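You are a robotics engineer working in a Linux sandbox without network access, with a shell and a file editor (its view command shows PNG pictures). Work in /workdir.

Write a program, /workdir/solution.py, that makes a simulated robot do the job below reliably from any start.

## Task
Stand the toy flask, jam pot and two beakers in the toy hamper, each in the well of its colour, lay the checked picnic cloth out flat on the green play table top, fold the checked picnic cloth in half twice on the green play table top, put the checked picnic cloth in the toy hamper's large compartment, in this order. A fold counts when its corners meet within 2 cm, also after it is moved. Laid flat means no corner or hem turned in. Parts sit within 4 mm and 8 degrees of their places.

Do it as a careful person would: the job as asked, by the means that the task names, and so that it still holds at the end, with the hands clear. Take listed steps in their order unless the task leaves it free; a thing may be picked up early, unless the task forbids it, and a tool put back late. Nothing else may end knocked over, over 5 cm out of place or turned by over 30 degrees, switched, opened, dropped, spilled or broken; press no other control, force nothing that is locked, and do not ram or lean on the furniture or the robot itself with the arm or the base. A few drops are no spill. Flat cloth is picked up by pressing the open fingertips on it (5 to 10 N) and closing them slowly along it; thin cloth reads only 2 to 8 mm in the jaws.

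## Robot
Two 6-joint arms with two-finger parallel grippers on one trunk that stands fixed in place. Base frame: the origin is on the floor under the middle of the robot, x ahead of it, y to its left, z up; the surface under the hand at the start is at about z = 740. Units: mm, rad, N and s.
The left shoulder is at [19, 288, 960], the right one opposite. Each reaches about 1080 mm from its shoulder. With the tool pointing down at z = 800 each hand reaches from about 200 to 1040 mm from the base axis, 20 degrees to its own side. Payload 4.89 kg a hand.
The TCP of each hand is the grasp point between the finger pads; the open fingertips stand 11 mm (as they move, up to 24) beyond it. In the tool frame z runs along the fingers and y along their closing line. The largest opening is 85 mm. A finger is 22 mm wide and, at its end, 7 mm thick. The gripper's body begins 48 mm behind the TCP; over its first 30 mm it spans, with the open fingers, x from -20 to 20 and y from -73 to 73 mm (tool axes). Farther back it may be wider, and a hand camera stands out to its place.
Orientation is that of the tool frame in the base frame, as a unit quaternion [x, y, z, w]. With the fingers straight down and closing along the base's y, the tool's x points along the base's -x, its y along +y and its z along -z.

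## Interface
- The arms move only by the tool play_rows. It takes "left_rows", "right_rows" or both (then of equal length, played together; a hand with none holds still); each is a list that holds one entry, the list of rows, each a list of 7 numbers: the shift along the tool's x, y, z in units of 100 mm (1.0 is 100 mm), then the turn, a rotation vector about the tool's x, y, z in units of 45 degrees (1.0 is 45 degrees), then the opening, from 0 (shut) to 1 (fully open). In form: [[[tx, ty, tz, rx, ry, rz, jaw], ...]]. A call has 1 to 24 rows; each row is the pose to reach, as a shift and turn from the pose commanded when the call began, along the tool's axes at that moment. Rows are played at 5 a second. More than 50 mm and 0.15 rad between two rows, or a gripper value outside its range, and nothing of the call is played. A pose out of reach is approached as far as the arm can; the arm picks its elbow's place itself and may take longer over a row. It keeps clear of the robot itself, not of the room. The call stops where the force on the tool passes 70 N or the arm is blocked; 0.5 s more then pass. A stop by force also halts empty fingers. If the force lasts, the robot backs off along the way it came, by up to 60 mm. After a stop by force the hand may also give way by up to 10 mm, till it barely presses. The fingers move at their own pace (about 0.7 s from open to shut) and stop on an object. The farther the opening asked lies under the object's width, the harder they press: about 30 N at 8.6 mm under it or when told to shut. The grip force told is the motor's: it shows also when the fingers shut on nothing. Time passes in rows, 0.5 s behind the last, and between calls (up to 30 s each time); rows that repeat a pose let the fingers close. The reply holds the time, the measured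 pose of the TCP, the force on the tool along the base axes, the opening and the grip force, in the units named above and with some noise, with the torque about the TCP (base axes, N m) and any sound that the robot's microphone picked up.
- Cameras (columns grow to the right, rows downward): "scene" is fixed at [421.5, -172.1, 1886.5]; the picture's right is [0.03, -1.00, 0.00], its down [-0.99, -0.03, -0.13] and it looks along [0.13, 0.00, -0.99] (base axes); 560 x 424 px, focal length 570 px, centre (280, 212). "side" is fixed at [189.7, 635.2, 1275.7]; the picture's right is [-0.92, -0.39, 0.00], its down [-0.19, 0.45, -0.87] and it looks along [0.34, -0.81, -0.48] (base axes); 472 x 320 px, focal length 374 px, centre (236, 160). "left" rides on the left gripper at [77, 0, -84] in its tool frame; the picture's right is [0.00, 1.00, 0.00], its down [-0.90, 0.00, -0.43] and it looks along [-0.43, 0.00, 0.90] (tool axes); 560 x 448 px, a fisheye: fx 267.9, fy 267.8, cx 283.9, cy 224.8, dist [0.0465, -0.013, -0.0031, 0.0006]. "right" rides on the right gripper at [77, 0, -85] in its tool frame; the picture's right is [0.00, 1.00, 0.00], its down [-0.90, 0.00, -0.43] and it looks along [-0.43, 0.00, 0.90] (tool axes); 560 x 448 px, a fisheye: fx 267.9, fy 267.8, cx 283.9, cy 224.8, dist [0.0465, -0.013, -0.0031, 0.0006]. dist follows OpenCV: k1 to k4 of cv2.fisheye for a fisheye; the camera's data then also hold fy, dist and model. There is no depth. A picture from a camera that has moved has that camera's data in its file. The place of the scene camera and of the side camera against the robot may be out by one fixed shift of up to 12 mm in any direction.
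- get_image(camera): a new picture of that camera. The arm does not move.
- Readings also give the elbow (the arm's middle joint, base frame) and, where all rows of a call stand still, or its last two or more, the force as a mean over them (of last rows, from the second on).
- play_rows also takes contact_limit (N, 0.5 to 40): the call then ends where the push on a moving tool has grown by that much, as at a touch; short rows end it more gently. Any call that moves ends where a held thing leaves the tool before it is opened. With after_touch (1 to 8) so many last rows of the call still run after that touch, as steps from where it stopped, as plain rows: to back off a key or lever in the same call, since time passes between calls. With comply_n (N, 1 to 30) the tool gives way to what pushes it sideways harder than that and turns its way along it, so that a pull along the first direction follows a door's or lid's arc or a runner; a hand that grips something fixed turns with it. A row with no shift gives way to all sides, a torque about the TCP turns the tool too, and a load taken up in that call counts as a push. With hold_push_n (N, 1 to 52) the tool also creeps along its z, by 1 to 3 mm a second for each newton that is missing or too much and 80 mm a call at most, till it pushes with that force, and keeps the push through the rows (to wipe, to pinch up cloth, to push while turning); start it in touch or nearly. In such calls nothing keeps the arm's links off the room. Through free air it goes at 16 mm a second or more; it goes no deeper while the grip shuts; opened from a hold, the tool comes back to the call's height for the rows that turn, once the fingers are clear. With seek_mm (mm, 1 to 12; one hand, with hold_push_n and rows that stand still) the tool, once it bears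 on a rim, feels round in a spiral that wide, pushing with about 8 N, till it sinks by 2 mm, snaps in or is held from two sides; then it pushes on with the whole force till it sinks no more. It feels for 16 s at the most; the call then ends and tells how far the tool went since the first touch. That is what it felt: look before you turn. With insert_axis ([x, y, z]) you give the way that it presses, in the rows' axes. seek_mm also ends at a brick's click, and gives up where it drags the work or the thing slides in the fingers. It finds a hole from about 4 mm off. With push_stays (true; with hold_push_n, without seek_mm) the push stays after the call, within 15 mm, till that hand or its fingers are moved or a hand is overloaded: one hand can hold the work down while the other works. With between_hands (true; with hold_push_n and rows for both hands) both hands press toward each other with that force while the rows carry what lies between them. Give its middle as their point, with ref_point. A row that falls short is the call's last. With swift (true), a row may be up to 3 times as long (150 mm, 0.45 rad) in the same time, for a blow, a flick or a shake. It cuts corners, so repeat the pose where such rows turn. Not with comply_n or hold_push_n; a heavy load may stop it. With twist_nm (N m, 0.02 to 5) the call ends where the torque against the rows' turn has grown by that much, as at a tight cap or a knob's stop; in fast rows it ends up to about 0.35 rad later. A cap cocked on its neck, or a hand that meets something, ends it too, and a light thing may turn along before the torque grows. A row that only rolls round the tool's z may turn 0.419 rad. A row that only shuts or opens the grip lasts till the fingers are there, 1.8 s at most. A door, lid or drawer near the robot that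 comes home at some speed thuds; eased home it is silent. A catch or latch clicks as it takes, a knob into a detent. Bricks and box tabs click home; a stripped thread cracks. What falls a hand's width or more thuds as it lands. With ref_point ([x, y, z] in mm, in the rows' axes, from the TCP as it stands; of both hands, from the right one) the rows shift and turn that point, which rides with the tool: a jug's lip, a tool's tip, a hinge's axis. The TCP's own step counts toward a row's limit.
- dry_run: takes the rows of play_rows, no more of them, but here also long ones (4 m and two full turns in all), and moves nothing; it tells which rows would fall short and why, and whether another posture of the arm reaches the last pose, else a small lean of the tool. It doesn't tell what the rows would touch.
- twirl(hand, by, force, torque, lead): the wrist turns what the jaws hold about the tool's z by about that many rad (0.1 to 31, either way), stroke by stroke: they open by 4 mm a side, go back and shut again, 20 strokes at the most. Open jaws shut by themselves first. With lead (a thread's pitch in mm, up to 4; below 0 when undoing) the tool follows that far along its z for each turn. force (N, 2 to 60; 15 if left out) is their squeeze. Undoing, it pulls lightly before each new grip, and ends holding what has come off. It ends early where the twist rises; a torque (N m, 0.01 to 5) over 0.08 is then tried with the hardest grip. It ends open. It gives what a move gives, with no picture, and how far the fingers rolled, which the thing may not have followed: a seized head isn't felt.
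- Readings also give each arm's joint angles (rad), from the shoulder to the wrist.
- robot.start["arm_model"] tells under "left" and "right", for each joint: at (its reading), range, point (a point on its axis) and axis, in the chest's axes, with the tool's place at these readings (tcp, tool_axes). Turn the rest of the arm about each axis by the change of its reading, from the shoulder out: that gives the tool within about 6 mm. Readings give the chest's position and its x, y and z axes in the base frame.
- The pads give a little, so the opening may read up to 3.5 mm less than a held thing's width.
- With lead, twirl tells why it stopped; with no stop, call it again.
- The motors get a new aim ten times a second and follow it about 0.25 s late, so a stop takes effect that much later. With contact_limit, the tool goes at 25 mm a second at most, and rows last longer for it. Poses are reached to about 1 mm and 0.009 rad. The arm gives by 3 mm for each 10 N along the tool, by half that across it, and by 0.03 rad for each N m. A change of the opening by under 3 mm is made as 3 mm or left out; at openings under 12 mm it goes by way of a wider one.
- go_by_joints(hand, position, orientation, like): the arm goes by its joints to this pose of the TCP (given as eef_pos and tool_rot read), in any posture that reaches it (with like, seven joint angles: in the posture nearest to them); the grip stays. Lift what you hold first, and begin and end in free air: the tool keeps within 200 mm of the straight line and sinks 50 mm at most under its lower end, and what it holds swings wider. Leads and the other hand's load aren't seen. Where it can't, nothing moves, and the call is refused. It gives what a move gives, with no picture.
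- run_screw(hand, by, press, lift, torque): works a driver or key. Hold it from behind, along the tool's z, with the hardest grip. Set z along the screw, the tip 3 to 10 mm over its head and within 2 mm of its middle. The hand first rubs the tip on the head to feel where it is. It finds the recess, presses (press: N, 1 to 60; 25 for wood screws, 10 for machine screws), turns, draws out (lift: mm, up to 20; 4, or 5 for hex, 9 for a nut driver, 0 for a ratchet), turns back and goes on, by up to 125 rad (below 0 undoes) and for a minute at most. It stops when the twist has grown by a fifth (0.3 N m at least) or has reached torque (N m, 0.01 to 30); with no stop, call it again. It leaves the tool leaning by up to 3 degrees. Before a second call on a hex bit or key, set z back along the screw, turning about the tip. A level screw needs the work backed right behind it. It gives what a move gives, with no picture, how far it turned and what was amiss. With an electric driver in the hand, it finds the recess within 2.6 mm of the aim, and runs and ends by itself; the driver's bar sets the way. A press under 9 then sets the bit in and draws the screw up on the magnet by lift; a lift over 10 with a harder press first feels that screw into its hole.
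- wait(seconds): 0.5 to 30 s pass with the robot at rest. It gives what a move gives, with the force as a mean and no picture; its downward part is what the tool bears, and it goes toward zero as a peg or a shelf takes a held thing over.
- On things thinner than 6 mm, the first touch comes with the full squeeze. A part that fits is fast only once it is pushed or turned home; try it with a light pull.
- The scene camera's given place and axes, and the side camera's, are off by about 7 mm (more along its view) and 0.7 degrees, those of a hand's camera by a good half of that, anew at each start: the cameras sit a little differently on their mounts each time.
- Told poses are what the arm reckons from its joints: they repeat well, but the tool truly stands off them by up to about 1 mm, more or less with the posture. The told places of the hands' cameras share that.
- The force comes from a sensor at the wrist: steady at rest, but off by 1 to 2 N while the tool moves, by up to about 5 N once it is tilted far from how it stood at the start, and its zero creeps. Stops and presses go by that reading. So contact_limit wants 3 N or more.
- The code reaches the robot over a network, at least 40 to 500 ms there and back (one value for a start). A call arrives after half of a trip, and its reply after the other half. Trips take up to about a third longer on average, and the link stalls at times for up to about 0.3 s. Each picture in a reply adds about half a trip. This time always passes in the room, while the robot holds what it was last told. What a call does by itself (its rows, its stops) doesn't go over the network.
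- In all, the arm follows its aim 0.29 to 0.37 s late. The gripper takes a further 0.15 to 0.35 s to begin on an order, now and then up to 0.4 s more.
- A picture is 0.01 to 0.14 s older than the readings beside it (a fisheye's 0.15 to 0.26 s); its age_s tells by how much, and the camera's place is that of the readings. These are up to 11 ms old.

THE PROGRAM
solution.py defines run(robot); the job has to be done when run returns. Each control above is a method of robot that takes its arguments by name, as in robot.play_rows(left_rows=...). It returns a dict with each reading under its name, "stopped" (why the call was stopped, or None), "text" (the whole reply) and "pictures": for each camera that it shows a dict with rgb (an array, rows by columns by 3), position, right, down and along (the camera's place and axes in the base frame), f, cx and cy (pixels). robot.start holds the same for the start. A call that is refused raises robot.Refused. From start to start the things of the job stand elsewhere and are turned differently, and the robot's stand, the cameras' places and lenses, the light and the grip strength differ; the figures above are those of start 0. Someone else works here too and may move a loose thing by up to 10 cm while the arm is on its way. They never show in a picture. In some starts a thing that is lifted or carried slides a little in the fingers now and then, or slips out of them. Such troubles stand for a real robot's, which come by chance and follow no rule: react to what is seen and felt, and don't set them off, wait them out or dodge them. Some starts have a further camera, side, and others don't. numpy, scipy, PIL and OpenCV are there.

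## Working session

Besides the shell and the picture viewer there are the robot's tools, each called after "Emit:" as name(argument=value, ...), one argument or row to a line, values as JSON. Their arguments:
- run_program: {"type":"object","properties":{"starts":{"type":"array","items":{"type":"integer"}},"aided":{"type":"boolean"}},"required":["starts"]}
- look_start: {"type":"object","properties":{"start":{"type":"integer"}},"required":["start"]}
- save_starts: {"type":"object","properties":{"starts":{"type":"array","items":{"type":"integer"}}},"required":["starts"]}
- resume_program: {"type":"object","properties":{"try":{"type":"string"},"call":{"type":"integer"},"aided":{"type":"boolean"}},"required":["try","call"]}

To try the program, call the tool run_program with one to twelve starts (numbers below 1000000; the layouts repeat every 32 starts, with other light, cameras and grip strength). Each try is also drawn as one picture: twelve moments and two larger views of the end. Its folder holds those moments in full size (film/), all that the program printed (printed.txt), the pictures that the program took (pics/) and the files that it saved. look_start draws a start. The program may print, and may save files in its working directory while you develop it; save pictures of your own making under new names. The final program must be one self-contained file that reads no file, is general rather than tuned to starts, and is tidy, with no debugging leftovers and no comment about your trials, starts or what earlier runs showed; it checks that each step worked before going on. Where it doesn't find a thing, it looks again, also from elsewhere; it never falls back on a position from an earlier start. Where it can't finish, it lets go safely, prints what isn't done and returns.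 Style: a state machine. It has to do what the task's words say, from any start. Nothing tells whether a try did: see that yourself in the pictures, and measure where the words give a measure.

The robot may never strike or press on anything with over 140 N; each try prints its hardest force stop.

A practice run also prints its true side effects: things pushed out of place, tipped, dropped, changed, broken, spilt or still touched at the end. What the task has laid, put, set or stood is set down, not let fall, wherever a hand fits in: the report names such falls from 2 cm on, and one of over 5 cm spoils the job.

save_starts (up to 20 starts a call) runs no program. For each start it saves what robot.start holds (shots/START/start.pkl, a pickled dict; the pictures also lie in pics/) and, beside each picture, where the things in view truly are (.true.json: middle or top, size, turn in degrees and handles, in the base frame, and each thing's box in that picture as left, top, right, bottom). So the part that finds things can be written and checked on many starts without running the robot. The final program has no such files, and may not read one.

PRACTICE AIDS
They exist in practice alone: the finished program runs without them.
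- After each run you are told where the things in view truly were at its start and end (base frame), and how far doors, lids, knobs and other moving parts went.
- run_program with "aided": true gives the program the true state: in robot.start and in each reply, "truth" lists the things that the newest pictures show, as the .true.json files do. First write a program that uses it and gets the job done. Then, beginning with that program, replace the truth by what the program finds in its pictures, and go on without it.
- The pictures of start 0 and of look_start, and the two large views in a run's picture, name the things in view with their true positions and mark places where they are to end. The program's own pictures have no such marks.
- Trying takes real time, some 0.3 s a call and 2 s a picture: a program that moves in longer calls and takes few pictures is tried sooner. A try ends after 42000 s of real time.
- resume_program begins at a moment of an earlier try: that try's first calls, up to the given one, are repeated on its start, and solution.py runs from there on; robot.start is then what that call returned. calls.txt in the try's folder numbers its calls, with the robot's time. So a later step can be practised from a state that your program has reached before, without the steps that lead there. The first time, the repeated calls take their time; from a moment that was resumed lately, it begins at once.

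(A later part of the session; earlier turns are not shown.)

```bash
cd /workdir/dev; cat p5_plan.py
```

```text
# ---------------------------------------------------------------------------------------- planning

Site = namedtuple("Site", "point outward cost draw", defaults=(0.0,))
Plan = namedtuple("Plan", "grips carry lay swing goal cost")


class Grip(namedtuple("Grip", "pose outward cost draw", defaults=(0.0, 0.0))):
    """Where open fingertips touch down on the cloth, and how far the hand draws inward while they shut."""

    @property
    def shift(self):
        return at(-self.draw * heading(self.outward), 0.0)


def poses_of(grips):
    return {hand: grip.pose for hand, grip in grips.items()}


class Room:
    """What the arms have to keep clear of, and poses and ways that do so."""

    SPARE = 4.0
    LEANS = np.arange(-0.8, 0.81, 0.1)

    def __init__(self, table, hamper):
        self.table, self.hamper = table, hamper
        self.loose, self.stood = {}, []
        self.flattest_scoop = 1.1

    @property
    def compartment(self):
        return Frame(self.hamper.world(COMPARTMENT), self.hamper.yaw)

    def in_well(self, toy):
        return Sighting(toy, at(self.hamper.world(toy.well), HAMPER_FLOOR_Z + toy.height / 2), UP)

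    def slack(self, hand, pose):
        """How far the arm is, in this pose, from its limits and from anything in the room."""
        posture = Posture(hand, pose)
        balls, index = posture.balls, np.arange(len(Posture.RADII))
        (x, y), z = np.moveaxis(self.table.local(balls), -1, 0), balls[..., 2]
        gaps = [TABLE_HALF[0] + GAP_TO_BACK_WALL - x,
                TABLE_HALF[1] + y + np.where(z - Posture.RADII > SILL_Z, GAP_TO_SIDE_WALL, GAP_TO_SILL),
                np.where(index < Posture.HAND_AND_WRIST, norm(np.maximum(np.abs(balls[..., :2]) - CHEST_HALF, 0)), np.inf)]
        local = self.hamper.local(balls)
        blocks = [(np.where(index < Posture.FINGERTIPS, np.inf, np.maximum(-TABLE_HALF[0] - x, 0)), TABLE_Z),
                  (norm(np.maximum(NEIGHBOUR_CORNER - self.table.local(balls), 0)), TABLE_Z + 4)]
        blocks += [(norm(np.maximum(np.abs(local - middle) - half, 0)), HAMPER_RIM_Z) for middle, half in HAMPER_WALLS]
        for thing in [*self.loose.values(), *map(self.in_well, self.stood)]:
            toy = thing.toy
            radius, rise = (toy.radius, toy.height / 2) if thing.upright else (toy.height / 2, toy.radius)
            blocks.append((np.maximum(norm((balls - thing.middle)[..., :2]) - radius, 0), thing.middle[2] + rise))
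        gaps += [np.hypot(beside, np.maximum(z - top, 0)) - 18 * (index >= Posture.HAND) for beside, top in blocks]
        return np.minimum(posture.slack, np.min(np.min(gaps, axis=0) - Posture.RADII, axis=-1))

    def reaching(self, hand, pose, other_arm=None):
        """The pose, leaned no more than it takes to reach it and to clear the walls and the other arm's balls."""
        def slack(poses):
            gap = np.inf if other_arm is None else gap_between(Posture(hand, poses).balls, other_arm) - self.SPARE
            return np.minimum(np.minimum(self.slack(hand, poses), gap), 2 * self.SPARE)

        if slack(pose) == 2 * self.SPARE:
            return pose
        leaned = pose.but(lean=pose.lean + self.extra_leans(hand, pose.tip))
        return leaned[np.argmax(slack(leaned))]

    def extra_leans(self, hand, point):
        away = bearing(point - ARM_BASE[hand])
        ways = heading(np.array([away, *self.table.yaw - np.pi * np.array([0.25, 0.5, 0.0, 1.0]), away + np.pi]))
        return (np.arange(0.0, 1.21, 0.1)[:, None, None] * ways).reshape(-1, 2)

    def viewpoint(self, target, distance, yaw=0.1, aslant=0.1):
        """A pose from which the right hand's camera sees the target."""
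        poses = Pose(target, yaw, self.extra_leans(RIGHT, target))
        poses = poses.shifted(-poses.rot @ (distance * unit([-aslant, 0.0, 1.0]) + CAMERA_MOUNT))
        return poses[np.argmax(np.minimum(self.slack(RIGHT, poses), 2 * self.SPARE))]

    def is_clear(self, poses, stations):
        """Whether the way through the stations is free; arms that start in a tight spot may not go deeper."""
        path = path_through(poses, [{}, *stations], 25.0)
        gap = gap_between(*(Posture(hand, path[hand]).balls for hand in HANDS)) - self.SPARE
        slacks = [gap, *(self.slack(hand, path[hand]) for hand in HANDS)]
        return all(slack.min() >= min(0.0, slack[0] - 2) for slack in slacks)

    def way(self, poses, goals, height):
        """Stations that take the hands up, across at the height and down to their goals without meeting."""
        park = {hand: {hand: PARKED[hand].but(opening=poses[hand].opening)} for hand in HANDS}
        single = {hand: {hand: goals[hand]} if hand in goals else {} for hand in HANDS}
        orders = ([goals], [single[RIGHT], single[LEFT]], [single[LEFT], single[RIGHT]],
                  [park[LEFT], single[RIGHT], single[LEFT]], [park[RIGHT], single[LEFT], single[RIGHT]],
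                  [{**park[LEFT], **park[RIGHT]}, goals])
        for legs, level in product(orders, (height, height + 70)):
            now, stations = dict(poses), []
            for leg in filter(None, legs):
                for part in (0.0, 0.5, 1.0):
                    between = {hand: Pose(*Pose.split(now[hand].numbers * (1 - part) + goal.numbers * part))
                               for hand, goal in leg.items()}
                    stations.append({hand: self.reaching(hand, pose.shifted(UP * max(level - pose.tip[2], 0)))
                                     for hand, pose in between.items()})
                stations.append(leg)
                now.update(leg)
            if self.is_clear(poses, stations):
                return stations
        return None

    def ways_down(self, tips):
        """Series of shifts that bring cloth held at these tips onto a free part of the table, the simplest first."""
        def is_free(points, margin):
            return max(self.table.beyond(TABLE_HALF, points).max(), -self.hamper.beyond(HAMPER_HALF, points).min()) < -margin

        height = tips[:, 2].min() - TABLE_Z
        spots = self.table.world(list(product(range(-130, 131, 65), range(-280, 41, 40))))
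        if height < 130 and is_free(tips, 5):
            yield [(12 - height) * UP]
        for spot in sorted(spots, key=lambda spot: norm(spot - HANDY_PLACE)):
            across, rise = spot - tips[:, :2].mean(axis=0), max(300 - height, 0)
            if is_free(tips[:, :2] + across, 90):
                yield [rise * UP, at(across, rise), at(across, 12 - height)]

    def level_poses(self, hand, point, yaw, opening):
        """Poses whose level jaws touch down at the point, and a cost for each: endless where it isn't free."""
        leans = self.LEANS[:, None] * heading(yaw)
        ahead, rise = 8 * unit(leans) * ramp(norm(leans), 0.0, 0.2)[:, None], FINGER_HALF_WIDTH * np.sin(norm(leans))
        poses = Pose(point + at(ahead, rise), yaw, leans, opening)
        return poses, np.where(self.slack(hand, poses) >= self.SPARE, norm(leans) + norm(leans) ** 2, np.inf)

    def side_by_side(self, choices):
        """The cheapest poses, out of each hand's choices, that keep clear of each other, and their cost."""
        costs = sum(np.ix_(*(cost for _, cost in choices.values())))
        if len(choices) == 2 and np.isfinite(costs.min()):
            one, other = (Posture(hand, poses).balls for hand, (poses, _) in choices.items())
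            costs = np.where(gap_between(one[:, None], other) >= 4 * self.SPARE, costs, np.inf)
        best = np.unravel_index(costs.argmin(), costs.shape)
        return {hand: poses[index] for (hand, (poses, _)), index in zip(choices.items(), best)}, costs.min()

    def grips(self, sites, opening):
        """The ways for the hands to pinch, each at one of its sites, cheapest first."""
        choices = {hand: [] for hand in sites}
        for hand in sites:
            for site, flip in product(sites[hand], (-0.5, 0.5)):
                away = bearing(site.point - ARM_BASE[hand])
                yaw = away + wrap(site.outward + flip * np.pi - away)
                poses, costs = self.level_poses(hand, site.point, yaw, opening)
                if np.isfinite(costs.min()) and self.table.beyond(TABLE_HALF, site.point) < -18:
                    choices[hand].append((site, (poses, costs + site.cost + 0.02 * abs(yaw - away))))
        ways = []
        for chosen in product(*choices.values()):
            poses, cost = self.side_by_side({hand: choice for hand, (_, choice) in zip(sites, chosen)})
            if np.isfinite(cost):
                ways.append({hand: Grip(poses[hand], site.outward, cost / len(sites), site.draw)
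                             for hand, (site, _) in zip(sites, chosen)})
        return sorted(ways, key=lambda way: sum(grip.cost for grip in way.values()))

    def slides(self, spots, start, goal):
        """Ways, each with its cost, in which open fingertips on these spots of the cloth slide it from frame to frame.

        The fingers spread a little on the way, which keeps the cloth taut, and they turn it away from the table's edge.
        """
        swing, pair = goal.yaw - start.yaw, len(spots) == 2
        for hands, yaws in product(permutations(HANDS) if pair else [[RIGHT]],
                                   product(np.arange(-2, 2.1, 1 if pair else 0.25) * np.pi, repeat=len(spots))):
            stations, cost = [], 0.0
            for part in np.linspace(0, 1, 2 + int(3 * abs(swing))):
                detour = 35 * min(abs(swing), 1.0) * np.sin(np.pi * part) * heading(self.table.yaw)
                frame = Frame(start.origin + (goal.origin - start.origin) * part + detour, start.yaw + swing * part)
                points = at(frame.world(np.array(spots) * (1 + 0.02 * abs(swing) * part)), TABLE_Z + 2)
                poses, leaning = self.side_by_side({hand: self.level_poses(hand, point, frame.yaw + yaw, 60.0)
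                                                    for hand, point, yaw in zip(hands, points, yaws)})
                stations.append({hand: poses[hand].but(tip=at(point, poses[hand].tip[2])) for hand, point in zip(hands, points)})
                cost += leaning + sum(0.01 * abs(pose.yaw) for pose in poses.values())
                if np.isinf(cost):
                    break
            else:
                if self.is_clear({**PARKED, **stations[0]}, stations):
                    yield cost, stations

    def stations(self, route_for):
        """What the best way along a route costs, endlessly much if there is none, and its stations.

        The route depends on how far a hand leans as it scoops. The flatter it lies, the less it wedges the cloth aside.
        """
        best = dict.fromkeys(HANDS, (np.inf, []))
        for lean in np.arange(self.flattest_scoop, 0.55, -0.1):
            route = route_for(lean)
            steps, scooping = [step for part in route for step in part], len(route.enter) + len(route.shut)
            for hand, aslant, flip in product(HANDS, (0.2, 0.35, 0.1, 0.0, -0.2, -0.4, -0.55), (0.0, -np.pi, np.pi)):
                cost, poses = 1.1 - lean + 0.6 * abs(aslant - 0.2) + 0.03 * abs(flip), []
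                for ideal in (step.pose(hand, self.table, aslant, flip) for step in steps):
                    if cost >= best[hand][0]:
                        break
                    pose = ideal if len(poses) < scooping or self.slack(hand, ideal) >= 0 else self.reaching(hand, ideal)
                    poses.append(pose.shifted(ideal.lower_fingertip - pose.lower_fingertip))
                    is_free = self.slack(hand, poses[-1]) >= (2 if len(poses) == 1 else -2)
                    cost += 2 * norm(pose.lean - ideal.lean) / len(steps) if is_free else np.inf
                best[hand] = min(best[hand], (cost, poses), key=lambda entry: entry[0])
        stations = [dict(zip(HANDS, pair)) for pair in zip(*(poses for _, poses in best.values()))]
        if not stations or not self.way(PARKED, stations[0], TRAVEL_Z):
            return np.inf, None
        paths = path_through(stations[0], stations, 25.0)
        gap = gap_between(*(Posture(hand, path).balls for hand, path in paths.items()), Posture.FINGERTIPS).min()
        remaining = iter(stations)
        return (sum(cost for cost, _ in best.values()) + (max(20 - gap, 0) / 15) ** 2,
                Route(*(list(islice(remaining, len(part))) for part in route)))

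    def places(self, hold, tips):
        """Frames, each with a cost, in which the cloth fits on the table and the tips reach, now and next time."""
        origins = Map(self.table, TABLE_HALF, 12.0).points[..., :2].reshape(-1, 1, 2)
        border, places = np.vstack([spaced(np.array(hold.footprint), 30.0), hold.footprint]), []
        border = np.vstack([border, border.mean(axis=0)])
        for yaw in self.table.yaw + np.radians((0, 15, 30) if hold.dip else np.arange(-180, 180, 15)):
            points = origins + rotated(border, yaw)
            crowding = np.maximum(self.table.beyond(TABLE_HALF - 30, points), -self.hamper.beyond(HAMPER_HALF + 45, points))
            cost = (np.maximum(crowding.max(axis=1), 0) / 24) ** 3 + hold.keenness * abs(wrap(yaw - hold.lead))
            cost += norm(points.mean(axis=1) - HANDY_PLACE) / 500
            cost += 2 * ramp(norm(origins + rotated(hold.next_grips, yaw) - ARM_BASE[LEFT][:2]).min(axis=1), 930, 1030)
            for (hand, tip), back in product(tips.items(), (0,) if hold.dip else (0, hold.slope[0][0])):
                spots = origins[:, 0] + rotated(tip - (back, 0), yaw)
                distance, (x, y) = norm(spots - ARM_BASE[hand][:2]), self.table.local(spots).T
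                cost += 0.3 * ramp(distance, 950, 1090) if back else 1.3 * ramp(distance, 900, 1100)
                cost[(distance > 1090) | (x > TABLE_HALF[0] - 45) | (y < 70 - TABLE_HALF[1])] = np.inf
            for _ in range(3):
                best = cost.argmin()
                places.append((cost[best], Frame(origins[best, 0], yaw)))
                cost[norm(origins[:, 0] - origins[best]) < 20] = np.inf
        return [place for place in places if place[0] < 6]

    def track(self, goal, hold, tips):
        """The frames and heights that held cloth is drawn through to the goal.

        With a dip, the free hem first hangs below the table's near edge, which combs it backward.
        """
        if not hold.dip:
            return [(Frame(goal.world((-back, 0)), goal.yaw), height) for back, height in hold.slope]
        landing = [(back, height) for back, height in hold.slope if height < hold.dip]
        track = self.track(goal, Hold(landing, 0), tips)
        while self.table.local(track[0][0].world(tips))[:, 0].max() > -TABLE_HALF[0] - 40:
            (origin, yaw), _ = track[0]
            bend = np.clip(self.table.yaw - yaw, -0.12, 0.12)
            track.insert(0, (Frame(origin - 20 * heading(yaw + bend / 2), yaw + bend), hold.dip))
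        return [(track[0][0], hold.slope[0][1]), *track[:-len(landing):3], *track[-len(landing):]]

    def landing(self, grips, start, goal, hold):
        """The poses that the hands end in, once they have taken the pinched cloth from frame to frame, and their cost."""
        swing, choices = wrap(goal.yaw - start.yaw), {}
        heights = floor_under(goal.origin, self.hamper) + hold.slope[-1][1] + FINGER_HALF_WIDTH * np.sin(np.abs(self.LEANS))
        for hand, grip in grips.items():
            spot, yaw = goal.world(hold.widened(start.local(grip.pose.tip + grip.shift))), grip.pose.yaw + swing
            poses = Pose(at(spot, heights), yaw, self.LEANS[:, None] * heading(yaw), 0.0)
            cost = 0.5 * norm(poses.lean) + 0.6 * norm(poses.lean - rotated(grip.pose.lean, swing))
            opened = poses.but(opening=44.0).shifted(at(hold.stroke * heading(grip.outward + swing), 0))
            choices[hand] = poses, np.where(np.minimum(self.slack(hand, poses), self.slack(hand, opened)) >= 1, cost, np.inf)
        return self.side_by_side(choices)

    def carrying(self, grips, ends, start, goal, hold):
        """The plan that takes the hands from their grips to those ends, or None."""
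        spots = {hand: start.local(grip.pose.tip + grip.shift) for hand, grip in grips.items()}
        wide = {hand: hold.widened(spot) for hand, spot in spots.items()}
        track, floor = self.track(goal, hold, list(wide.values())), floor_under(goal.origin, self.hamper)
        (first, top), swing = track[0], wrap(goal.yaw - start.yaw)
        first_swing = swing + first.yaw - goal.yaw

        def station(frame, tips, height, part=1.0):
            turned, poses, other_arm = frame.yaw - first.yaw + first_swing, {}, None
            for hand in sorted(grips, key=SIDE.get):
                grip = grips[hand].pose
                lean = rotated(grip.lean * (1 - part) + rotated(ends[hand].lean, -swing) * part, turned)
                pose = Pose(at(frame.world(tips[hand]), floor + height), grip.yaw + turned, lean, 0.0)
                poses[hand] = self.reaching(hand, pose, other_arm)
                other_arm = Posture(hand, poses[hand]).balls
            return poses

        carry = [station(Frame(start.origin + (first.origin - start.origin) * part, first.yaw - first_swing * (1 - part)),
                         spots, top, part) for part in np.linspace(0, 1, 5)]
        lay = [station(frame, wide, height) for frame, height in track[:-1]] + [ends]
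        drawn_back = {hand: pose.but(opening=44.0).shifted(at(hold.stroke * heading(grips[hand].outward + swing), 0) - 40 * pose.rot[:, 2])
                      for hand, pose in ends.items()}
        if not self.is_clear({**PARKED, **poses_of(grips)}, [*carry, *lay, drawn_back]):
            return None
        return Plan(grips, carry, lay, swing, goal, 0.0)

    def plan(self, ways, start, places, hold):
        """The cheapest plan out of the ways to grip and the places to lay the cloth, or None."""
        tries = []
        for grips, (cost, goal) in product(ways, places):
            swing = wrap(goal.yaw - start.yaw)
            line = bearing(grips[RIGHT].pose.tip - grips[LEFT].pose.tip) + swing if len(grips) == 2 else -1.0
            rolls = [bearing(goal.origin - ARM_BASE[hand][:2]) - grip.pose.yaw - swing for hand, grip in grips.items()]
            if -2.6 < line < 0.6 and np.max(np.abs(rolls)) < np.pi:
                tries.append((cost + sum(grip.cost for grip in grips.values()) + 0.1 * abs(swing), grips, goal))
        best, attempts = None, Counter()
        for cost, grips, goal in sorted(tries, key=lambda entry: entry[0])[:900]:
            if best and cost > best.cost - 0.15 or attempts.total() > 160:
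                break
            if attempts[id(grips)] < 12 and attempts[id(goal)] < 4:
                ends, awkwardness = self.landing(grips, start, goal, hold)
                if cost + awkwardness < (best.cost if best else np.inf):
                    plan = self.carrying(grips, ends, start, goal, hold)
                    best = plan._replace(cost=cost + awkwardness) if plan else best
                    attempts.update((id(grips), id(goal)))
        return best

    def plan_on_table(self, ways, start, hold):
        """The cheapest plan that lays the cloth on the table: over its edge, else down a long or a short slope."""
        plans, plain = [], hold._replace(dip=0.0)
        kinds = [(plain, 1.5), (plain._replace(slope=np.array(hold.slope) * (0.82, 1.0)), 2.0)]
        for kind, cost in [(hold, 0.0), *kinds] if hold.dip else [(kind, cost - 1.5) for kind, cost in kinds]:
            if ways and not any(plan.cost < cost + 1.0 for plan in plans):
                tips = {hand: hold.widened(start.local(grip.pose.tip)) for hand, grip in ways[0].items()}
                plan = self.plan(ways, start, self.places(kind, tips), kind)
                plans += [plan._replace(cost=plan.cost + cost)] if plan else []
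        return min(plans, key=lambda plan: plan.cost, default=None)


class Hold(namedtuple("Hold", "slope stroke footprint next_grips lead keenness widen dip",
                      defaults=((), [(0, 0)], 0.0, 0.25, 0.0, 0.0))):
    """How held cloth comes down, in a frame at the held corner, hem or fold with x the way that it is drawn.

    The slope lists the tips' distances back from the end and their heights. The hands move apart by widen
    before it, and outward by the stroke as they open. The lead is the heading that suits best, and the
    keenness is what each rad off it costs.
    """

    def widened(self, tip):
        return tip + (0, np.sign(tip[1]) * self.widen / 2)


HANDY_PLACE = np.array([620.0, -100.0])
LANDING = [(30, 38), (-10, 30), (0, 6)]
CORNER_HOLD = Hold([(410, 380), *LANDING], 27, [(20, 0), (-260, 100), (-390, 0), (-260, -100)], [(-45, 0)], 2.0)
HALF_CLOTH = CLOTH_SIDE / 2 * np.array([(0, -1), (0, 1), (-1, 1), (-1, -1)])
FOLD_HOLD = Hold([(200, 150), (200, 124), (140, 98), (60, 48), (0, 5)], 0, HALF_CLOTH, side_middles(HALF_CLOTH)[::2], dip=65.0)


def hem_hold(span, widen, surer_side, true_hem):
    """Both hands on one edge. Unless they are a side's length apart, some cloth lies beyond the less sure corner.

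    A true hem is best drawn over the table's edge; any other edge may be a fold with more cloth ahead of it.
    """
    skew = np.arccos(min(CLOTH_SIDE / span, 1.0))
    beyond = 0.8 * (CLOTH_SIDE * (np.cos(skew) + np.sin(skew)) - span)
    left, right = (span / 2 + (beyond if way * surer_side < 0 else 0.0) for way in (1, -1))
    front, back = 25 if true_hem else 65, -4 - CLOTH_SIDE * np.cos(skew)
    footprint = np.array([(front, -span / 2), (front, span / 2), (back, left), (back, -right)])
    return Hold([(310, 290), (300, 245), (160, 125), *LANDING], 27, footprint, side_middles(footprint),
                keenness=1.0 if true_hem else 0.25, widen=widen, dip=120.0 * true_hem)


def corner_sites(cloth, corner, hamper, lead, paired):
    """Where to pinch with both fingertips on the cloth next to a corner: across either edge, or along the middle.

    A hem held at both ends is best pinched along its length, for a flap that leads the way is apt to turn under.
    """
    middle, sites = unit(corner.sides.sum(axis=0)), []
    for inward in (*(unit(middle - side * (side @ middle)) for side in corner.sides), middle):
        if inward is middle:
            spots, cost = corner.point + (CORNER_INSET + np.arange(8, 24, 3)[:, None]) * middle, 0.5 * ramp(corner.angle, 0.9, 1.4)
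        else:
            along = unit(middle - inward * (inward @ middle))
            spots, cost = corner.point + CORNER_INSET * inward + np.arange(14, 40, 3)[:, None] * along, 0.0
        leading = -inward @ heading(lead)
        cost, draw = cost + (1.4 * abs(leading) if paired else 0.4 * (1 - leading)), paired * CORNER_PINCH / 4 * (1 - leading ** 2)
        for index, spot in enumerate(spots):
            if cloth.depth(spot + 26 * inward) > 7 and cloth.depth(spot - 22 * inward) > 2:
                sites.append(Site(at(spot, floor_under(spot, hamper) + 5), bearing(-inward), cost + 0.12 * index, draw))
                break
    return sites


class Step(namedtuple("Step", "tips height roll lean opening", defaults=(0.0,))):
    """Both hands as they lean in to hold a cloth's side edges by their faces; the roll turns the held end over.

    The places of the lower fingertips are given in the table's frame, the left one first.
    """

    def pose(self, hand, table, aslant, flip):
        """Pointing aslant toward the table keeps the knuckles off its edge.

        A hand that has to lean the other way still closes along that edge; it dips less and keeps back while it is low.
        A flip of half a turn changes only the side that the hand's camera is on.
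        """
        height = self.height + 0.4 * min(aslant, 0) * min(self.height, 0)
        back = 1.3 * self.lean * max(0.05 - aslant, 0) * max(8 - height, 0) * (self.roll == 0)
        tips = table.world(self.tips - (back, 0))
        ahead, skew = bearing(left_of(tips[1] - tips[0])), SIDE[hand] * aslant * max(np.cos(self.roll), -1.0 * (aslant > 0))
        pose = Pose(at(tips[HANDS.index(hand)], TABLE_Z + height), ahead + skew * (aslant > 0) + flip + SIDE[hand] * self.roll,
                    -SIDE[hand] * self.lean * left_of(heading(ahead + skew)), self.opening)
        return pose.shifted(pose.tip - pose.lower_fingertip)

    def opened(self, opening, out=0.0, up=0.0):
        return self._replace(tips=self.tips + out * OUTWARD, height=self.height + up, opening=opening)

    def leaving(self, out, rise):
        """Steps that draw the lower fingertips out from under the cloth, with the upper ones well clear of it."""
        return [self.opened(13.0, 3), self.opened(34.0, 3), self.opened(34.0, out, rise), self.opened(34.0, out + 13, rise + 35)]


Route = namedtuple("Route", "enter shut lift land leave")
OUTWARD = np.array([(0.0, 1.0), (0.0, -1.0)])


class Strip(namedtuple("Strip", "near far")):
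    """Folded cloth at the table's near edge: its near and its far corners in the table's frame, the left ones first."""

    @classmethod
    def of(cls, corners):
        return cls(*(end[np.argsort(-end[:, 1])] for end in corners[np.argsort(corners[:, 0])].reshape(2, 2, 2)))

    @property
    def overhang(self):
        return -TABLE_HALF[0] - self.near[:, 0]

    def tips(self, inset):
        part = (-TABLE_HALF[0] - GRIP_OFF_EDGE - self.near[:, :1]) / (self.far - self.near)[:, :1]
        return self.near + part * (self.far - self.near) - inset * OUTWARD

    def scoop(self, inset, lean):
        """Steps that bring the lower fingertips under the drooping side edges, and steps that raise them as the jaws shut."""
        held = Step(self.tips(inset), 1.0, 0.0, lean)
        widest = min((35 + inset / np.tan(lean)) / np.sin(lean), 62.0)
        depth = widest * np.sin(lean) - 18
        beside, back = held.opened(widest, inset + 11), held._replace(tips=held.tips - (6, 0)).opened(widest, inset + 11)
        return ([back._replace(height=14), back._replace(height=-11), beside._replace(height=-11),
                 beside._replace(height=1 - depth), held.opened(widest, 0, -depth)],
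                [held.opened(opening, 0, -depth * (opening / widest) ** 2) for opening in (*np.linspace(widest - 5, 14, 7), 0.0)])

    def folding(self, drawn, lean):
        """The route that lays the near end on the far one, once the cloth is drawn that far toward the robot."""
        inset, along = 15, unit(self.far - self.near)
        tips = self.tips(inset)
        beyond_tips = (tips - self.near)[:, :1] - 4 + drawn / 30
        start, end = tips - (drawn, 0), self.far - inset * OUTWARD - along * beyond_tips - (drawn, 0)
        rising = [(-0.06, 50, 0.4)] if drawn else [(0.03, 20, 0.25), (0.16, 56, 0.8)]
        rising += [(0.33, 105, 1.3), (0.5, norm(end - start).mean() / 2 - 14, np.pi / 2)]
        lift, land = ([Step(start + part * (end - start) - 3 * np.sin(roll) * OUTWARD, height, roll, leaning)
                       for part, height, roll, leaning in half] for half in (
            [(part, height, roll, min(lean + height / 300, 1.05)) for part, height, roll in rising],
            [(0.67, 105, 1.85, 1.05), (0.85, 52, 2.35, 0.95), (0.96, 24, 2.9, 0.85), (1.0, 11, np.pi, 0.85)]))
        return Route(*self.scoop(inset, lean), lift, land, land[-1].leaving(inset + 11, 2))

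    def packing(self, place, lean):
        """The route that hangs the cloth by its near end and draws it over the far rim into the compartment's frame.

        The rim combs the free corners backward. The hands come a little closer, since rolling them stretches the
        cloth between their fingertips.
        """
        inset = 20
        tips = self.tips(inset + 4)
        length, across = np.mean(self.far[:, 0] - tips[:, 0]), norm(tips[0] - tips[1]) / 2 * OUTWARD
        behind, over, short, end = (place.world(across + (x, 0)) for x in (114, 40, -20, CLOTH_SIDE / 4 - length))
        lift = [Step(tips + (ahead, 0), height, roll, min(lean + height / 300, 1.0)) for ahead, height, roll in (
            (0, 14, 0.0), (10, 32, 0.3), (70, 120, 0.8), (110, length + 50, 0.9))]
        land = [Step(behind, length + 12, 0.9, 1.0), Step(over, 102, 0.7, 0.9), Step(short, 55, 0.35, 0.8),
                Step(end + 2 * OUTWARD, 15, 0.0, 0.55)]
        return Route(*self.scoop(inset, lean), [*lift, Step(behind, length + 50, 0.9, 1.0)], land, land[-1].leaving(19, 16))
```

```bash
cd /workdir/dev; cat p4_cloth.py; cat hook.py lim.py
```

```text
# ---------------------------------------------------------------------------------------- the cloth

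Corner = namedtuple("Corner", "index point sides angle sureness")


class Cloth:
    """The cloth's outline as one view shows it, counter-clockwise, and what can be told from that outline."""

    PITCH = 1.25

    def __init__(self, view, table, hamper, z=TABLE_Z + 2):
        self.view, self.z = view, z
        self.grid = grid = Map(table, TABLE_HALF + 60, self.PITCH, z)
        red, straw, green, clear, self.shade = view.sample(
            [view.colour("red"), view.colour("straw"), view.green, view.clear, view.red], grid.points)
        checks = cv2.morphologyEx((red * clear > 0.5).astype(np.uint8), cv2.MORPH_OPEN, self.brush(2))
        body = cv2.morphologyEx(checks, cv2.MORPH_CLOSE, self.brush(13))
        body = self.largest(cv2.morphologyEx(body, cv2.MORPH_OPEN, self.brush(4)))
        # The pale checks along the outline can be told only from the table's green and the hamper's straw.
        near = cv2.dilate(body, self.brush(16))
        ground = (green > 0.5) | ((straw > 0.5) & (hamper.beyond(HAMPER_HALF, grid.points) < 20) & (body == 0))
        doubtful = cv2.dilate(cv2.erode((1 - near) & ~ground, self.brush(4)), self.brush(18))
        on_table = Frame(table.world((-5, 0)), table.yaw).beyond(TABLE_HALF - (7, 12), grid.points) < 0
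        mask = (body | near & (on_table | 1 - doubtful)) & ~ground & (clear > 0.5)
        self.mask = self.largest(cv2.morphologyEx(mask, cv2.MORPH_OPEN, self.brush(2)))
        self.share = float(self.mask.sum()) * (self.PITCH / CLOTH_SIDE) ** 2
        self.seen = self.share > 0.04
        if not self.seen:
            return
        self.whole = clear[cv2.dilate(self.mask, self.brush(5)) > 0].min() > 0.5
        contour = cv2.findContours(self.mask, cv2.RETR_EXTERNAL, cv2.CHAIN_APPROX_NONE)[0][0][:, 0, ::-1]
        self.outline = spaced(grid.world(contour), 1.05)
        self.centre = grid.world(np.argwhere(self.mask).mean(axis=0))
        inner = cv2.erode(self.mask, self.brush(2)) > 0
        self.spots, self.whiteness = grid.points[inner][:, :2], np.exp(-self.shade[inner])

    def brush(self, radius):
        return cv2.getStructuringElement(cv2.MORPH_ELLIPSE, (2 * int(radius / self.PITCH) + 1,) * 2)

    @staticmethod
    def largest(mask):
        contours = cv2.findContours(mask, cv2.RETR_EXTERNAL, cv2.CHAIN_APPROX_SIMPLE)[0]
        return cv2.drawContours(0 * mask, sorted(contours, key=cv2.contourArea)[-1:], -1, 1, -1)

    def depth(self, point):
        """How far inside the outline the point lies."""
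        return cv2.pointPolygonTest(self.outline.astype(np.float32), tuple(map(float, point[:2])), True)

    def has_moved(self, view):
        """Whether the view shows checks where the cloth wasn't."""
        red, = view.sample([view.colour("red")], self.grid.points)
        stray = (red > 0.5) & (cv2.dilate(self.mask, self.brush(12)) == 0) & (norm(self.grid.points - view.position) < 240)
        return stray.sum() * self.PITCH ** 2 > 700

    def slid(self, view, corners, expected):
        """How far two neighbouring corners have slid, going by the outline next to them; else the expected shift."""
        middle, outline = corners.mean(axis=0), self.outline[::3]
        near = norm(outline - middle) < 125
        inward = left_of(unit(np.roll(outline, -2, axis=0) - np.roll(outline, 2, axis=0)))[near]
        green = cv2.GaussianBlur(view.sample([view.green], self.grid.points)[0], (0, 0), 1.5)
        shifts = Map(Frame(expected, 0.0), (30, 30), 1.5).points[..., :2].reshape(-1, 1, 2)
        best = (0.15, expected + 0 * corners)
        for swing in np.arange(-0.12, 0.121, 0.02):
            inner, outer = (pick(green, self.grid.cells(
                middle + shifts + rotated(outline[near] + way * inward - middle, swing))[..., ::-1]) for way in (2, -2))
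            scores = np.mean(outer - inner, axis=1) - 0.3 * abs(swing)
            if scores.max() > best[0]:
                best = (scores.max(), middle + shifts[scores.argmax()] + rotated(corners - middle, swing) - corners)
        print("slid %.2f" % best[0], best[1].round(1).tolist())  #DBG
        return best[1]

    def bulge(self, other, inset):
        """How far the cloth rises above its lower parts, counting what lies that far inside its outline.

        A spot's height is the level at which the other view agrees best with this one.
        """
        def blurred(layer, width=2.5):
            return cv2.GaussianBlur(layer, (0, 0), width)

        points, scores = Map(Frame(self.centre, 0.0), (180, 180), 2.0).points, []
        for level in self.z + np.arange(-8, 40):
            shades = (view.sample([view.red], at(points, level))[0] for view in (self.view, other))
            one, two = (shade - blurred(shade, 6) for shade in shades)
            scores.append(blurred(one * two) / np.sqrt(blurred(one * one) * blurred(two * two) + 1e-5))
        inside = pick(cv2.erode(self.mask, self.brush(inset)), self.grid.cells(points)[..., ::-1]) > 0.5
        heights = np.argmax(scores, axis=0)[inside & (np.max(scores, axis=0) > 0.75)]
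        return np.ptp(np.percentile(heights, (15, 99.5))) if heights.size else 0.0

    def hem_likeness(self, points, direction):
        """1 where the checks run along the direction, as they do at a hem; -1 where they cross it diagonally."""
        near = norm(self.spots - points.mean(axis=0)) < 24
        spots, whiteness = self.spots[near], self.whiteness[near]
        if len(spots) < 50:
            return 0.0
        angles = np.linspace(0, np.pi, 36, endpoint=False)
        waves = np.exp(2j * np.pi / CHECK_PERIOD * spots @ heading(bearing(direction) + angles).T)
        power = np.abs((whiteness - whiteness.mean()) @ waves) ** 4
        return float(power @ np.cos(4 * angles) / power.sum())

    def corner_at(self, index):
        """The outline's corner at that point, with how surely it is one of the cloth's own four."""
        runs = [self.outline[(index + way * np.arange(5, 40)) % len(self.outline)] for way in (-1, 1)]
        sides = np.array([unit(np.polyfit(np.arange(len(run)), run, 1)[0]) for run in runs])
        angle = np.arccos(np.clip(sides[0] @ sides[1], -1, 1))
        point = self.outline[index]
        if 0.6 < angle < 2.2:
            sharp = crossing([run.mean(axis=0) for run in runs], sides)
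            point = sharp if norm(sharp - point) < 7 else point
        hems = np.mean([self.hem_likeness(run, side) for run, side in zip(runs, sides)])
        return Corner(index, point, sides, angle, ramp(abs(angle - np.pi / 2), 0.5, 0.2) * ramp(hems, 0.0, 0.65))

    @cached_property
    def corners(self):
        outline = self.outline
        bend = wrap(bearing(np.roll(outline, -22, axis=0) - outline) - bearing(outline - np.roll(outline, 22, axis=0)))
        bend = np.mean([np.roll(bend, shift) for shift in range(-3, 4)], axis=0)
        corners = []
        while bend.max() > 0.5:
            corners.append(self.corner_at(int(bend.argmax())))
            bend[(corners[-1].index + np.arange(-24, 25)) % len(bend)] = 0
        return corners

    def hem_between(self, one, other):
        """How surely the outline from one corner on to the other is a straight hem."""
        run = np.roll(self.outline, -one.index, axis=0)[:(other.index - one.index) % len(self.outline)]
        straight = ramp(np.abs((run - one.point) @ left_of(unit(other.point - one.point))).max(), 50, 22)
        if not straight:
            return 0.0
        hems = [self.hem_likeness(part, part[-1] - part[0]) for part in np.array_split(run, 7)[1:-1]]
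        return straight * ramp(np.mean(hems), -0.1, 0.6)

    def shoulders(self):
        """The outline's length, and its widest point on either side of that line with the farther end and the width."""
        points = self.outline[::4]
        lengths = norm(points[:, None] - points)
        ends = [self.corner_at(4 * index) for index in np.unravel_index(lengths.argmax(), lengths.shape)]
        beside = (self.outline - ends[0].point) @ left_of(unit(ends[1].point - ends[0].point))
        apex = max(ends, key=lambda end: norm(end.point - self.centre))
        away = np.abs(norm(self.outline - apex.point) - 1.07 * CLOTH_SIDE)
        widest = [int(np.argmax(way * beside - 0.5 * away)) for way in (1, -1)]
        return lengths.max(), [(apex, self.corner_at(index), abs(beside[index])) for index in widest]

    @cached_property
    def box(self):
        """The corners of the four-sided figure that fits the outline, in order round it."""
        box = cv2.boxPoints(cv2.minAreaRect(self.outline.astype(np.float32))).astype(float)
        for _ in range(2):
            ends = np.roll(box, -1, axis=0)
            aims = np.linspace(box, ends, 41, axis=1)[:, 3:-3]
            runs = self.outline[norm(aims[:, :, None] - self.outline).argmin(axis=-1)].astype(np.float32)
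            lines = np.array([cv2.fitLine(run, cv2.DIST_HUBER, 0, 0.01, 0.01)[:, 0] for run in runs], float)
            if np.abs(np.sum(lines[:, :2] * unit(ends - box), axis=-1)).min() > 0.95:
                box = np.array([crossing(pair[:, 2:], pair[:, :2]) for pair in (lines[[i - 1, i]] for i in range(4))])
        return box

    @property
    def sides(self):
        """The lengths of the box's sides; each runs from the corner of its number to the next."""
        return norm(np.roll(self.box, -1, axis=0) - self.box)

    def stripes_along(self, side):
        """Points at even steps just inside that side of the box, and how much cloth the stripes count up to each."""
        start, end = self.box[side], self.box[(side + 1) % 4]
        frame = Frame(start, bearing(end - start))
        inward = np.sign(frame.local(self.centre)[1])
        local = np.stack(np.meshgrid(np.arange(-20, norm(end - start) + 20), inward * np.arange(10.0, 31.0)), axis=-1)
        points = frame.world(local)
        points = points[:, pick(self.mask, self.grid.cells(points)[..., ::-1]).mean(axis=0) > 0.5]
        shade, steps = pick(self.shade, self.grid.cells(points)[..., ::-1]).mean(axis=0), np.arange(points.shape[1])
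        waves = (shade - gaussian_filter1d(shade, 12)) * np.exp(-2j * np.pi * steps / CHECK_PERIOD)
        phases = np.angle(gaussian_filter1d(waves, 7, mode="constant"))[np.clip(steps, 12, len(steps) - 13)]
        ahead = np.unwrap(phases) * CHECK_PERIOD / (2 * np.pi)
        return points[0] - 10 * inward * left_of(heading(frame.yaw)), steps + ahead - ahead[0]

    @cached_property
    def middles(self):
        """The point of each side of the box that has as much cloth before it as behind it, wrinkles included."""
        return np.array([points[np.abs(counted - counted[-1] / 2).argmin()]
                         for points, counted in map(self.stripes_along, range(4))])

    @cached_property
    def tips(self):
        """The points of the outline that reach farthest into the box's corners."""
        return self.outline[np.argmax(self.outline @ (self.box - self.box.mean(axis=0)).T, axis=0)]

    @property
    def unevenness(self):
        """How far the outline and the box stray from each other at the most."""
        distances = norm(np.vstack([self.box, spaced(self.box, 2.0)])[:, None] - self.outline)
        return max(distances.min(axis=0).max(), distances.min(axis=1).max())


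def crossing(points, directions):
    """Where two lines meet."""
    normals = left_of(directions)
    return np.linalg.solve(normals, np.sum(normals * points, axis=-1))


import time, builtins, traceback, pickle
np.set_printoptions(precision=1, suppress=True, linewidth=250, legacy="1.25")
class Spy:
    n = 0; t = 0; truth = {}; t0 = time.time(); shots = []
    def __init__(s, robot):
        s.r = robot; s.start = robot.start; s.Refused = robot.Refused; s.see(robot.start)
    def see(s, rep):
        Spy.t = rep.get("time_s", Spy.t)
        b = [t for t in rep.get("truth", []) if t["name"] == "toy beaker"]
        for t in rep.get("truth", []): Spy.truth[t["name"]] = t
        if b: Spy.truth["beakers"] = b
    def __getattr__(s, name):
        def call(**kw):
            rep = getattr(s.r, name)(**kw); Spy.n += 1; s.see(rep)
            extra = [l[:110] for l in rep["text"].split("\n") if l and not l.startswith(("left_", "right_", "time_s", "chest", "left joints", "right joints", "stops so far", "hardest press")) and "as was asked" not in l]
            if extra and name != "get_image": print("  !", rep.get("left_width"), rep.get("right_width"), extra)
            if name == "get_image":
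                Spy.shots.append(dict(n=Spy.n, cam=kw["camera"], truth=rep.get("truth")))
            return rep
        return call
def print(*a):
    with open("log.txt", "a") as f: builtins.print(f"[{Spy.n} p{len(Spy.shots)-1} {Spy.t:.0f}s]", *a, file=f)
def TC():
    t = Spy.truth.get("checked picnic cloth")
    return np.array(t["own_corners"]) if t else None
def TS():
    t = Spy.truth.get("checked picnic cloth")
    return " ".join("%d,%d,%d" % (c[0], c[1], c[2] - 740) for c in t["own_corners"]) + f" open {t['lies_open']} top {t['top_z']-740:.0f}" if t else ""
def TID(p):
    c = TC()
    if c is None: return "?"
    d = norm(c[:, :2] - p); return int(d.argmin()) if d.min() < 20 else "-"
def SNAP(job, tag):
    if Spy.truth:
        job.arms.look("side" if "side" in job.arms.robot.start.get("pictures", {}) else "scene"); print(" ", tag, TS())
def PICS(job, tag):
    if Spy.truth:
        for h in HANDS: job.arms.look(h)
    print(" ", tag, [job.arms.width(h) for h in HANDS], TS())
run_plain = run
def run(robot):
    try: run_plain(Spy(robot))
    except Exception: print("CRASH", traceback.format_exc()[-900:]); builtins.print("CRASH")
    print("real", int(time.time() - Spy.t0))
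    pickle.dump(dict(shots=Spy.shots, keep=KEEP), open("shots.pkl", "wb"))
KEEP = {}

def _see(self, plain=Job.see_cloth):
    state = plain(self)
    if state in (State.LAY_FLAT, State.SMOOTH, State.UNCURL) and Spy.t > (1100 if state is State.LAY_FLAT else 1150) or Spy.t > 1450: return State.DONE
    return state
Job.see_cloth = _see
def _folded(self, cloth, folds, plain=Job.is_folded):
    ok, c = plain(self, cloth, folds), TC()
    if c is not None:
        D = norm(c[:, None] - c); print("SPREAD %.0f" % (D.max() if folds == 2 else min(max(D[0, 1], D[2, 3]), max(D[0, 3], D[1, 2]))), ok)
    return ok
Job.is_folded = _folded
```

```bash
cd /workdir/dev; cat L.sh; ls ../runs | tail -14; grep -h "real" ../runs/044_*/log.txt; sh L.sh 044 152 160 164 169 | cut -c1-1500
```

```text
python3 lz.py "$@" | sed 's/ o\[[^]]*\]//; s/ w[0-9./]*//; s/ under .*| up/ ..up/; s/\/1.0//g' | sed -E 's/ -?[0-9]+,-?[0-9]+,-?[0-9]+//g' | cut -c1-220
043_start97
043_start99
044_start152
044_start160
044_start162
044_start163
044_start164
044_start165
044_start169
044_start172
044_start182
044_start190
044_start206
044_start207
[460 p110 1116s] real 6127
[491 p134 1242s] real 6589
[338 p99 868s] real 4121
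[267 p83 638s] real 2770
[448 p111 1182s] real 6203
[255 p79 656s] real 3059
[466 p133 1195s] real 5818
[552 p148 1353s] real 6139
[259 p82 603s] real 2941
[304 p91 678s] real 3673
[262 p95 662s] real 2682
[405 p91 1154s] real 5525

--- 152 >p25 .21^66
92s LAY -/0.6  c0.9 @150 >p29 .41^38
133s LAY 1  c1.0 @75 >p33 .63^29
181s LAY 3 -/0.1  c2.0 @-164 str195 >p38 .81^25 246 u33 z3
239s LAY 0 -/0.0  c1.7 @0 str191 >p41 .96^8 283 u25 z1 P-2 >p42 .95^7 289 u29 z1 U-:28 >p43 .95^7 288 u29 z1
316s LAY 3 2  c5.3 @-89 >p45 .94^11 281 u30 z2 P-2 >p46 .97^9 290 u30 z1 U-:29 >p47 .96^9 290 u29 z1
394s LAY 0 3/0.8  c1.3 @0 >p49 .94^22 268 u10 z3 P-1 >p51 .97^9 288 u7 z3 U1:6 >p53 .97^9 289 u7 z3
462s FOLD1 c0.7 @0 >p55 .5^18 S9 b15.0
501s LAY 2  c1.0 @150 >p61 .33^39
547s LAY -/0.6  c1.0 @75 >p65 .29^43
607s LAY -/0.6 -/0.0  c1.5 @0 str178 >p70 .36^33
658s LAY - -/0.8  c1.7 @0 str161 >p75 .4^40
710s LAY -/0.7  c0.9 @74 >p79 .35^36
757s LAY -/0.8  c0.9 @74 >p83 .34^35
797s LAY -/0.5  c1.0 @74 >p87 .39^47
844s LAY 2/0.6  c0.9 @149 >p91 .39^30
893s LAY 2/0.9 -/0.0  c2.6 @0 str235 >p96 .39^20
955s LAY 2/0.7 -/0.0  c2.3 @0 str242 >p101 .38^26
1008s LAY -/0.1 -/0.0  c4.3 @-179 str293 >p106 .43^21
1067s LAY -/0.0  c0.7 @75 >p110 .39^38
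1116s Not done: lay the cloth out flat; fold the cloth in half; fold the cloth in half again; put the cloth in the hamper.
--- 160 >p25 .23^59
97s LAY 1  c0.5 @119 >p29 .42^42
145s LAY -/0.9  c0.6 @149 >p33 .41^33
194s LAY 2 -/0.0  c2.1 @-90 str259 >p38 .63^29
260s LAY 2/0.0 -/0.0  c1.2 @0 str309 >p43 .51^34
325s LAY 3 -/0.5  c2.1 @0 str169 >p48 .76^29 P2- >p49 .85^28 240 u13 z11 P-3 >p51 .87^26 251 u5 z10 P-3 >p53 .88^26 255 u7 z10 P1- >p55 .88^16 251 u5 z9 P21 >p57 .9^15 248 u7 z9 P1- >p59 .89^15 249 u6 z9
487s LAY 2 3  c0.9 @-1 >p62 .96^14 286 u11 z14 U0:11 >p64 .96^10 287 u7 z10
563s FOLD1 c0.3 @-1 >p66 .5^16 S13 b13.0 sl >p69 .51^16 S15 sl >p71 .5^16 S15
    ..up p77 0 ^145 | down p79 [1.6, 2.0] ^29 >p82 .26^22 S19 b10.0 S16x
706s LAY -  c0.5 @149 >p88 .27^25
756s LAY -/0.7  c0.6 @149 >p92 .24^41
804s LAY -  c0.6 @149 >p96 .36^33
850s LAY - -/0.8  c0.8 @0 >p100 .53^29
898s LAY 1 -/0.4  c1.4 @-90 str164 >p105 .52^27
963s LAY - -/0.8  c1.0 @0 >p109 .53^31
1018s LAY 1 0/0.2  c1.5 @-90 str186 >p114 .93^15 282 u9 z15 P12 >p116 .95^15 285 u9 z15
1095s FOLD1 c0.3 @0 >p118 .5^14 S13 b12.0 sl >p121 .5^13 S9 sl >p123 .5^13 S8
    ..up p129 0 ^146 | down p131 [2.0, 2.0] ^29 >p134 .27^22 S31x S8x
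1242s Not done: lay the cloth out flat; fold the cloth in half; fold the cloth in half again; put the cloth in the hamper.
--- 164 >p25 .23^76
100s LAY 1/0.9  c0.6 @104 >p29 .36^45
149s LAY 0 1/0.2  c2.5 @-180 str200 >p34 .48^35
210s LAY 0 1  c5.7 @-90 >p38 .51^31
267s LAY 0 1/0.2  c3.7 @-90 str336! !! the hands do not hold one edge of the cloth >p42 .34^43
317s LAY 2/0.4  c0.8 @119 >p46 .37^43
374s LAY 2/0.0 -/0.0  c3.6 @-180 str213 >p51 .65^31
434s LAY 2/0.0 -/0.0  c3.0 @89 str181 >p56 .75^24 P--E >p57 .84^18 259 u27 z8 P10 >p58 .85^18 261 u26 z8 P-2 >p59 .88^15 265 u32 z8 P--E >p60 .89^15 263 u35 z9
565s LAY 1 2  c5.3 @-90 >p62 .91^13 277 u33 z8
603s LAY 1 0  c3.4 @0 >p64 .95^11 287 u5 z9 P21 >p66 .97^11 288 u6 z8
663s FOLD1 c0.4 @0 >p68 .5^10 S8 b5.0 sl >p71 .5^9 S9 sl >p73 .5^9 S9
    ..up p79 0 ^150 | down p81 [2.4, 2.8] ^26 >p84 .27^23 S17 b11.0 S10x
816s LAY -  c0.6 @119 >p89 .24^40
865s LAY 1  c0.8 @119 >p93 .4^23
919s LAY -/0.8  c0.8 @119 >p97 .37^38
983s LAY -  c0.8 @119 >p101 .37^34
1034s LAY 2/0.7 -/0.0  c3.2 @0 str297 >p106 .44^24
1099s LAY 3 0/0.0  c3.3 @-90 str171 >p111 .78^20
1182s Not done: lay the cloth out flat; fold the cloth in half; fold the cloth in half again; put the cloth in the hamper.
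--- 169 >p25 .25^58
101s LAY -/0.9  c0.7 @119 >p29 .44^37
158s LAY -/0.6 -/0.0  c1.9 @0 str207 >p34 .66^36
242s LAY 1 2  c4.3 @-90 >p38 .95^15 284 u24 z8 P0- >p39 .95^12 287 u22 z8 U-:21 >p40 .95^11 286 u22 z8 P32 >p41 .95^12 290 u23 z5 P32 >p42 .95^10 286 u20 z6 P03 >p43 .96^8 284 u18 z6
370s LAY 0 1  c0.8 @0 >p45 .93^18 276 u16 z18 P21 >p46 .96^17 284 u13 z17 P03 >p48 .98^7 294 u8 z7 U3:8 >p50 .98^7 294 u9 z7
454s FOLD1 c0.3 @0 >p52 .52^11 S12 b7.0 sl >p55 .52^14 S14 sl >p57 .5^12 S15
    ..up p63 0 ^138 | down p65 [2.0, 1.5] ^24 >p68 .26^21 S16 b10.0 S12x
601s LAY -  c0.5 @119 >p74 .23^30
650s LAY -  c0.6 @119 >p79 .33^41
695s LAY - -/0.8  c2.7 @-90 str189 >p84 .4^30
775s LAY 2 0/0.1  c1.4 @0 str207 >p89 .81^23 227 u29 z3 P-- >p90 .92^10 285 u40 z4
857s LAY 0 1  c1.4 @0 >p92 .94^10 284 u7 z4 P21 >p94 .96^9 281 u6 z3 P03 >p96 .97^9 293 u6 z3 U-:6 >p98 .98^9 292 u6 z3 P--E >p100 .99^8 291 u4 z3
961s FOLD1 c0.3 @0 >p102 .52^14 S9 b9.0 sl >p105 .51^23 S27 sl >p107 .5^21 S23
    ..up p113 0 ^139 | down p115 [2.0, 2.0] ^29 >p118 .25^22 S12 b6.0 sl >p121 .26^22 S11 sl >p123 .26^15 S10
    under p127 [62.1, 62.4] ^15 | shut p129 [3.6, 4.1] ^22 | down p131 [3.2, 3.6] ^42
1188s END open 0.26 top 22 [0.83, 0.74, 0.77, 0.83] share 0.25 [143. 142. 145. 145.] unev 3.6 [-8.3 -6.2] S8
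```

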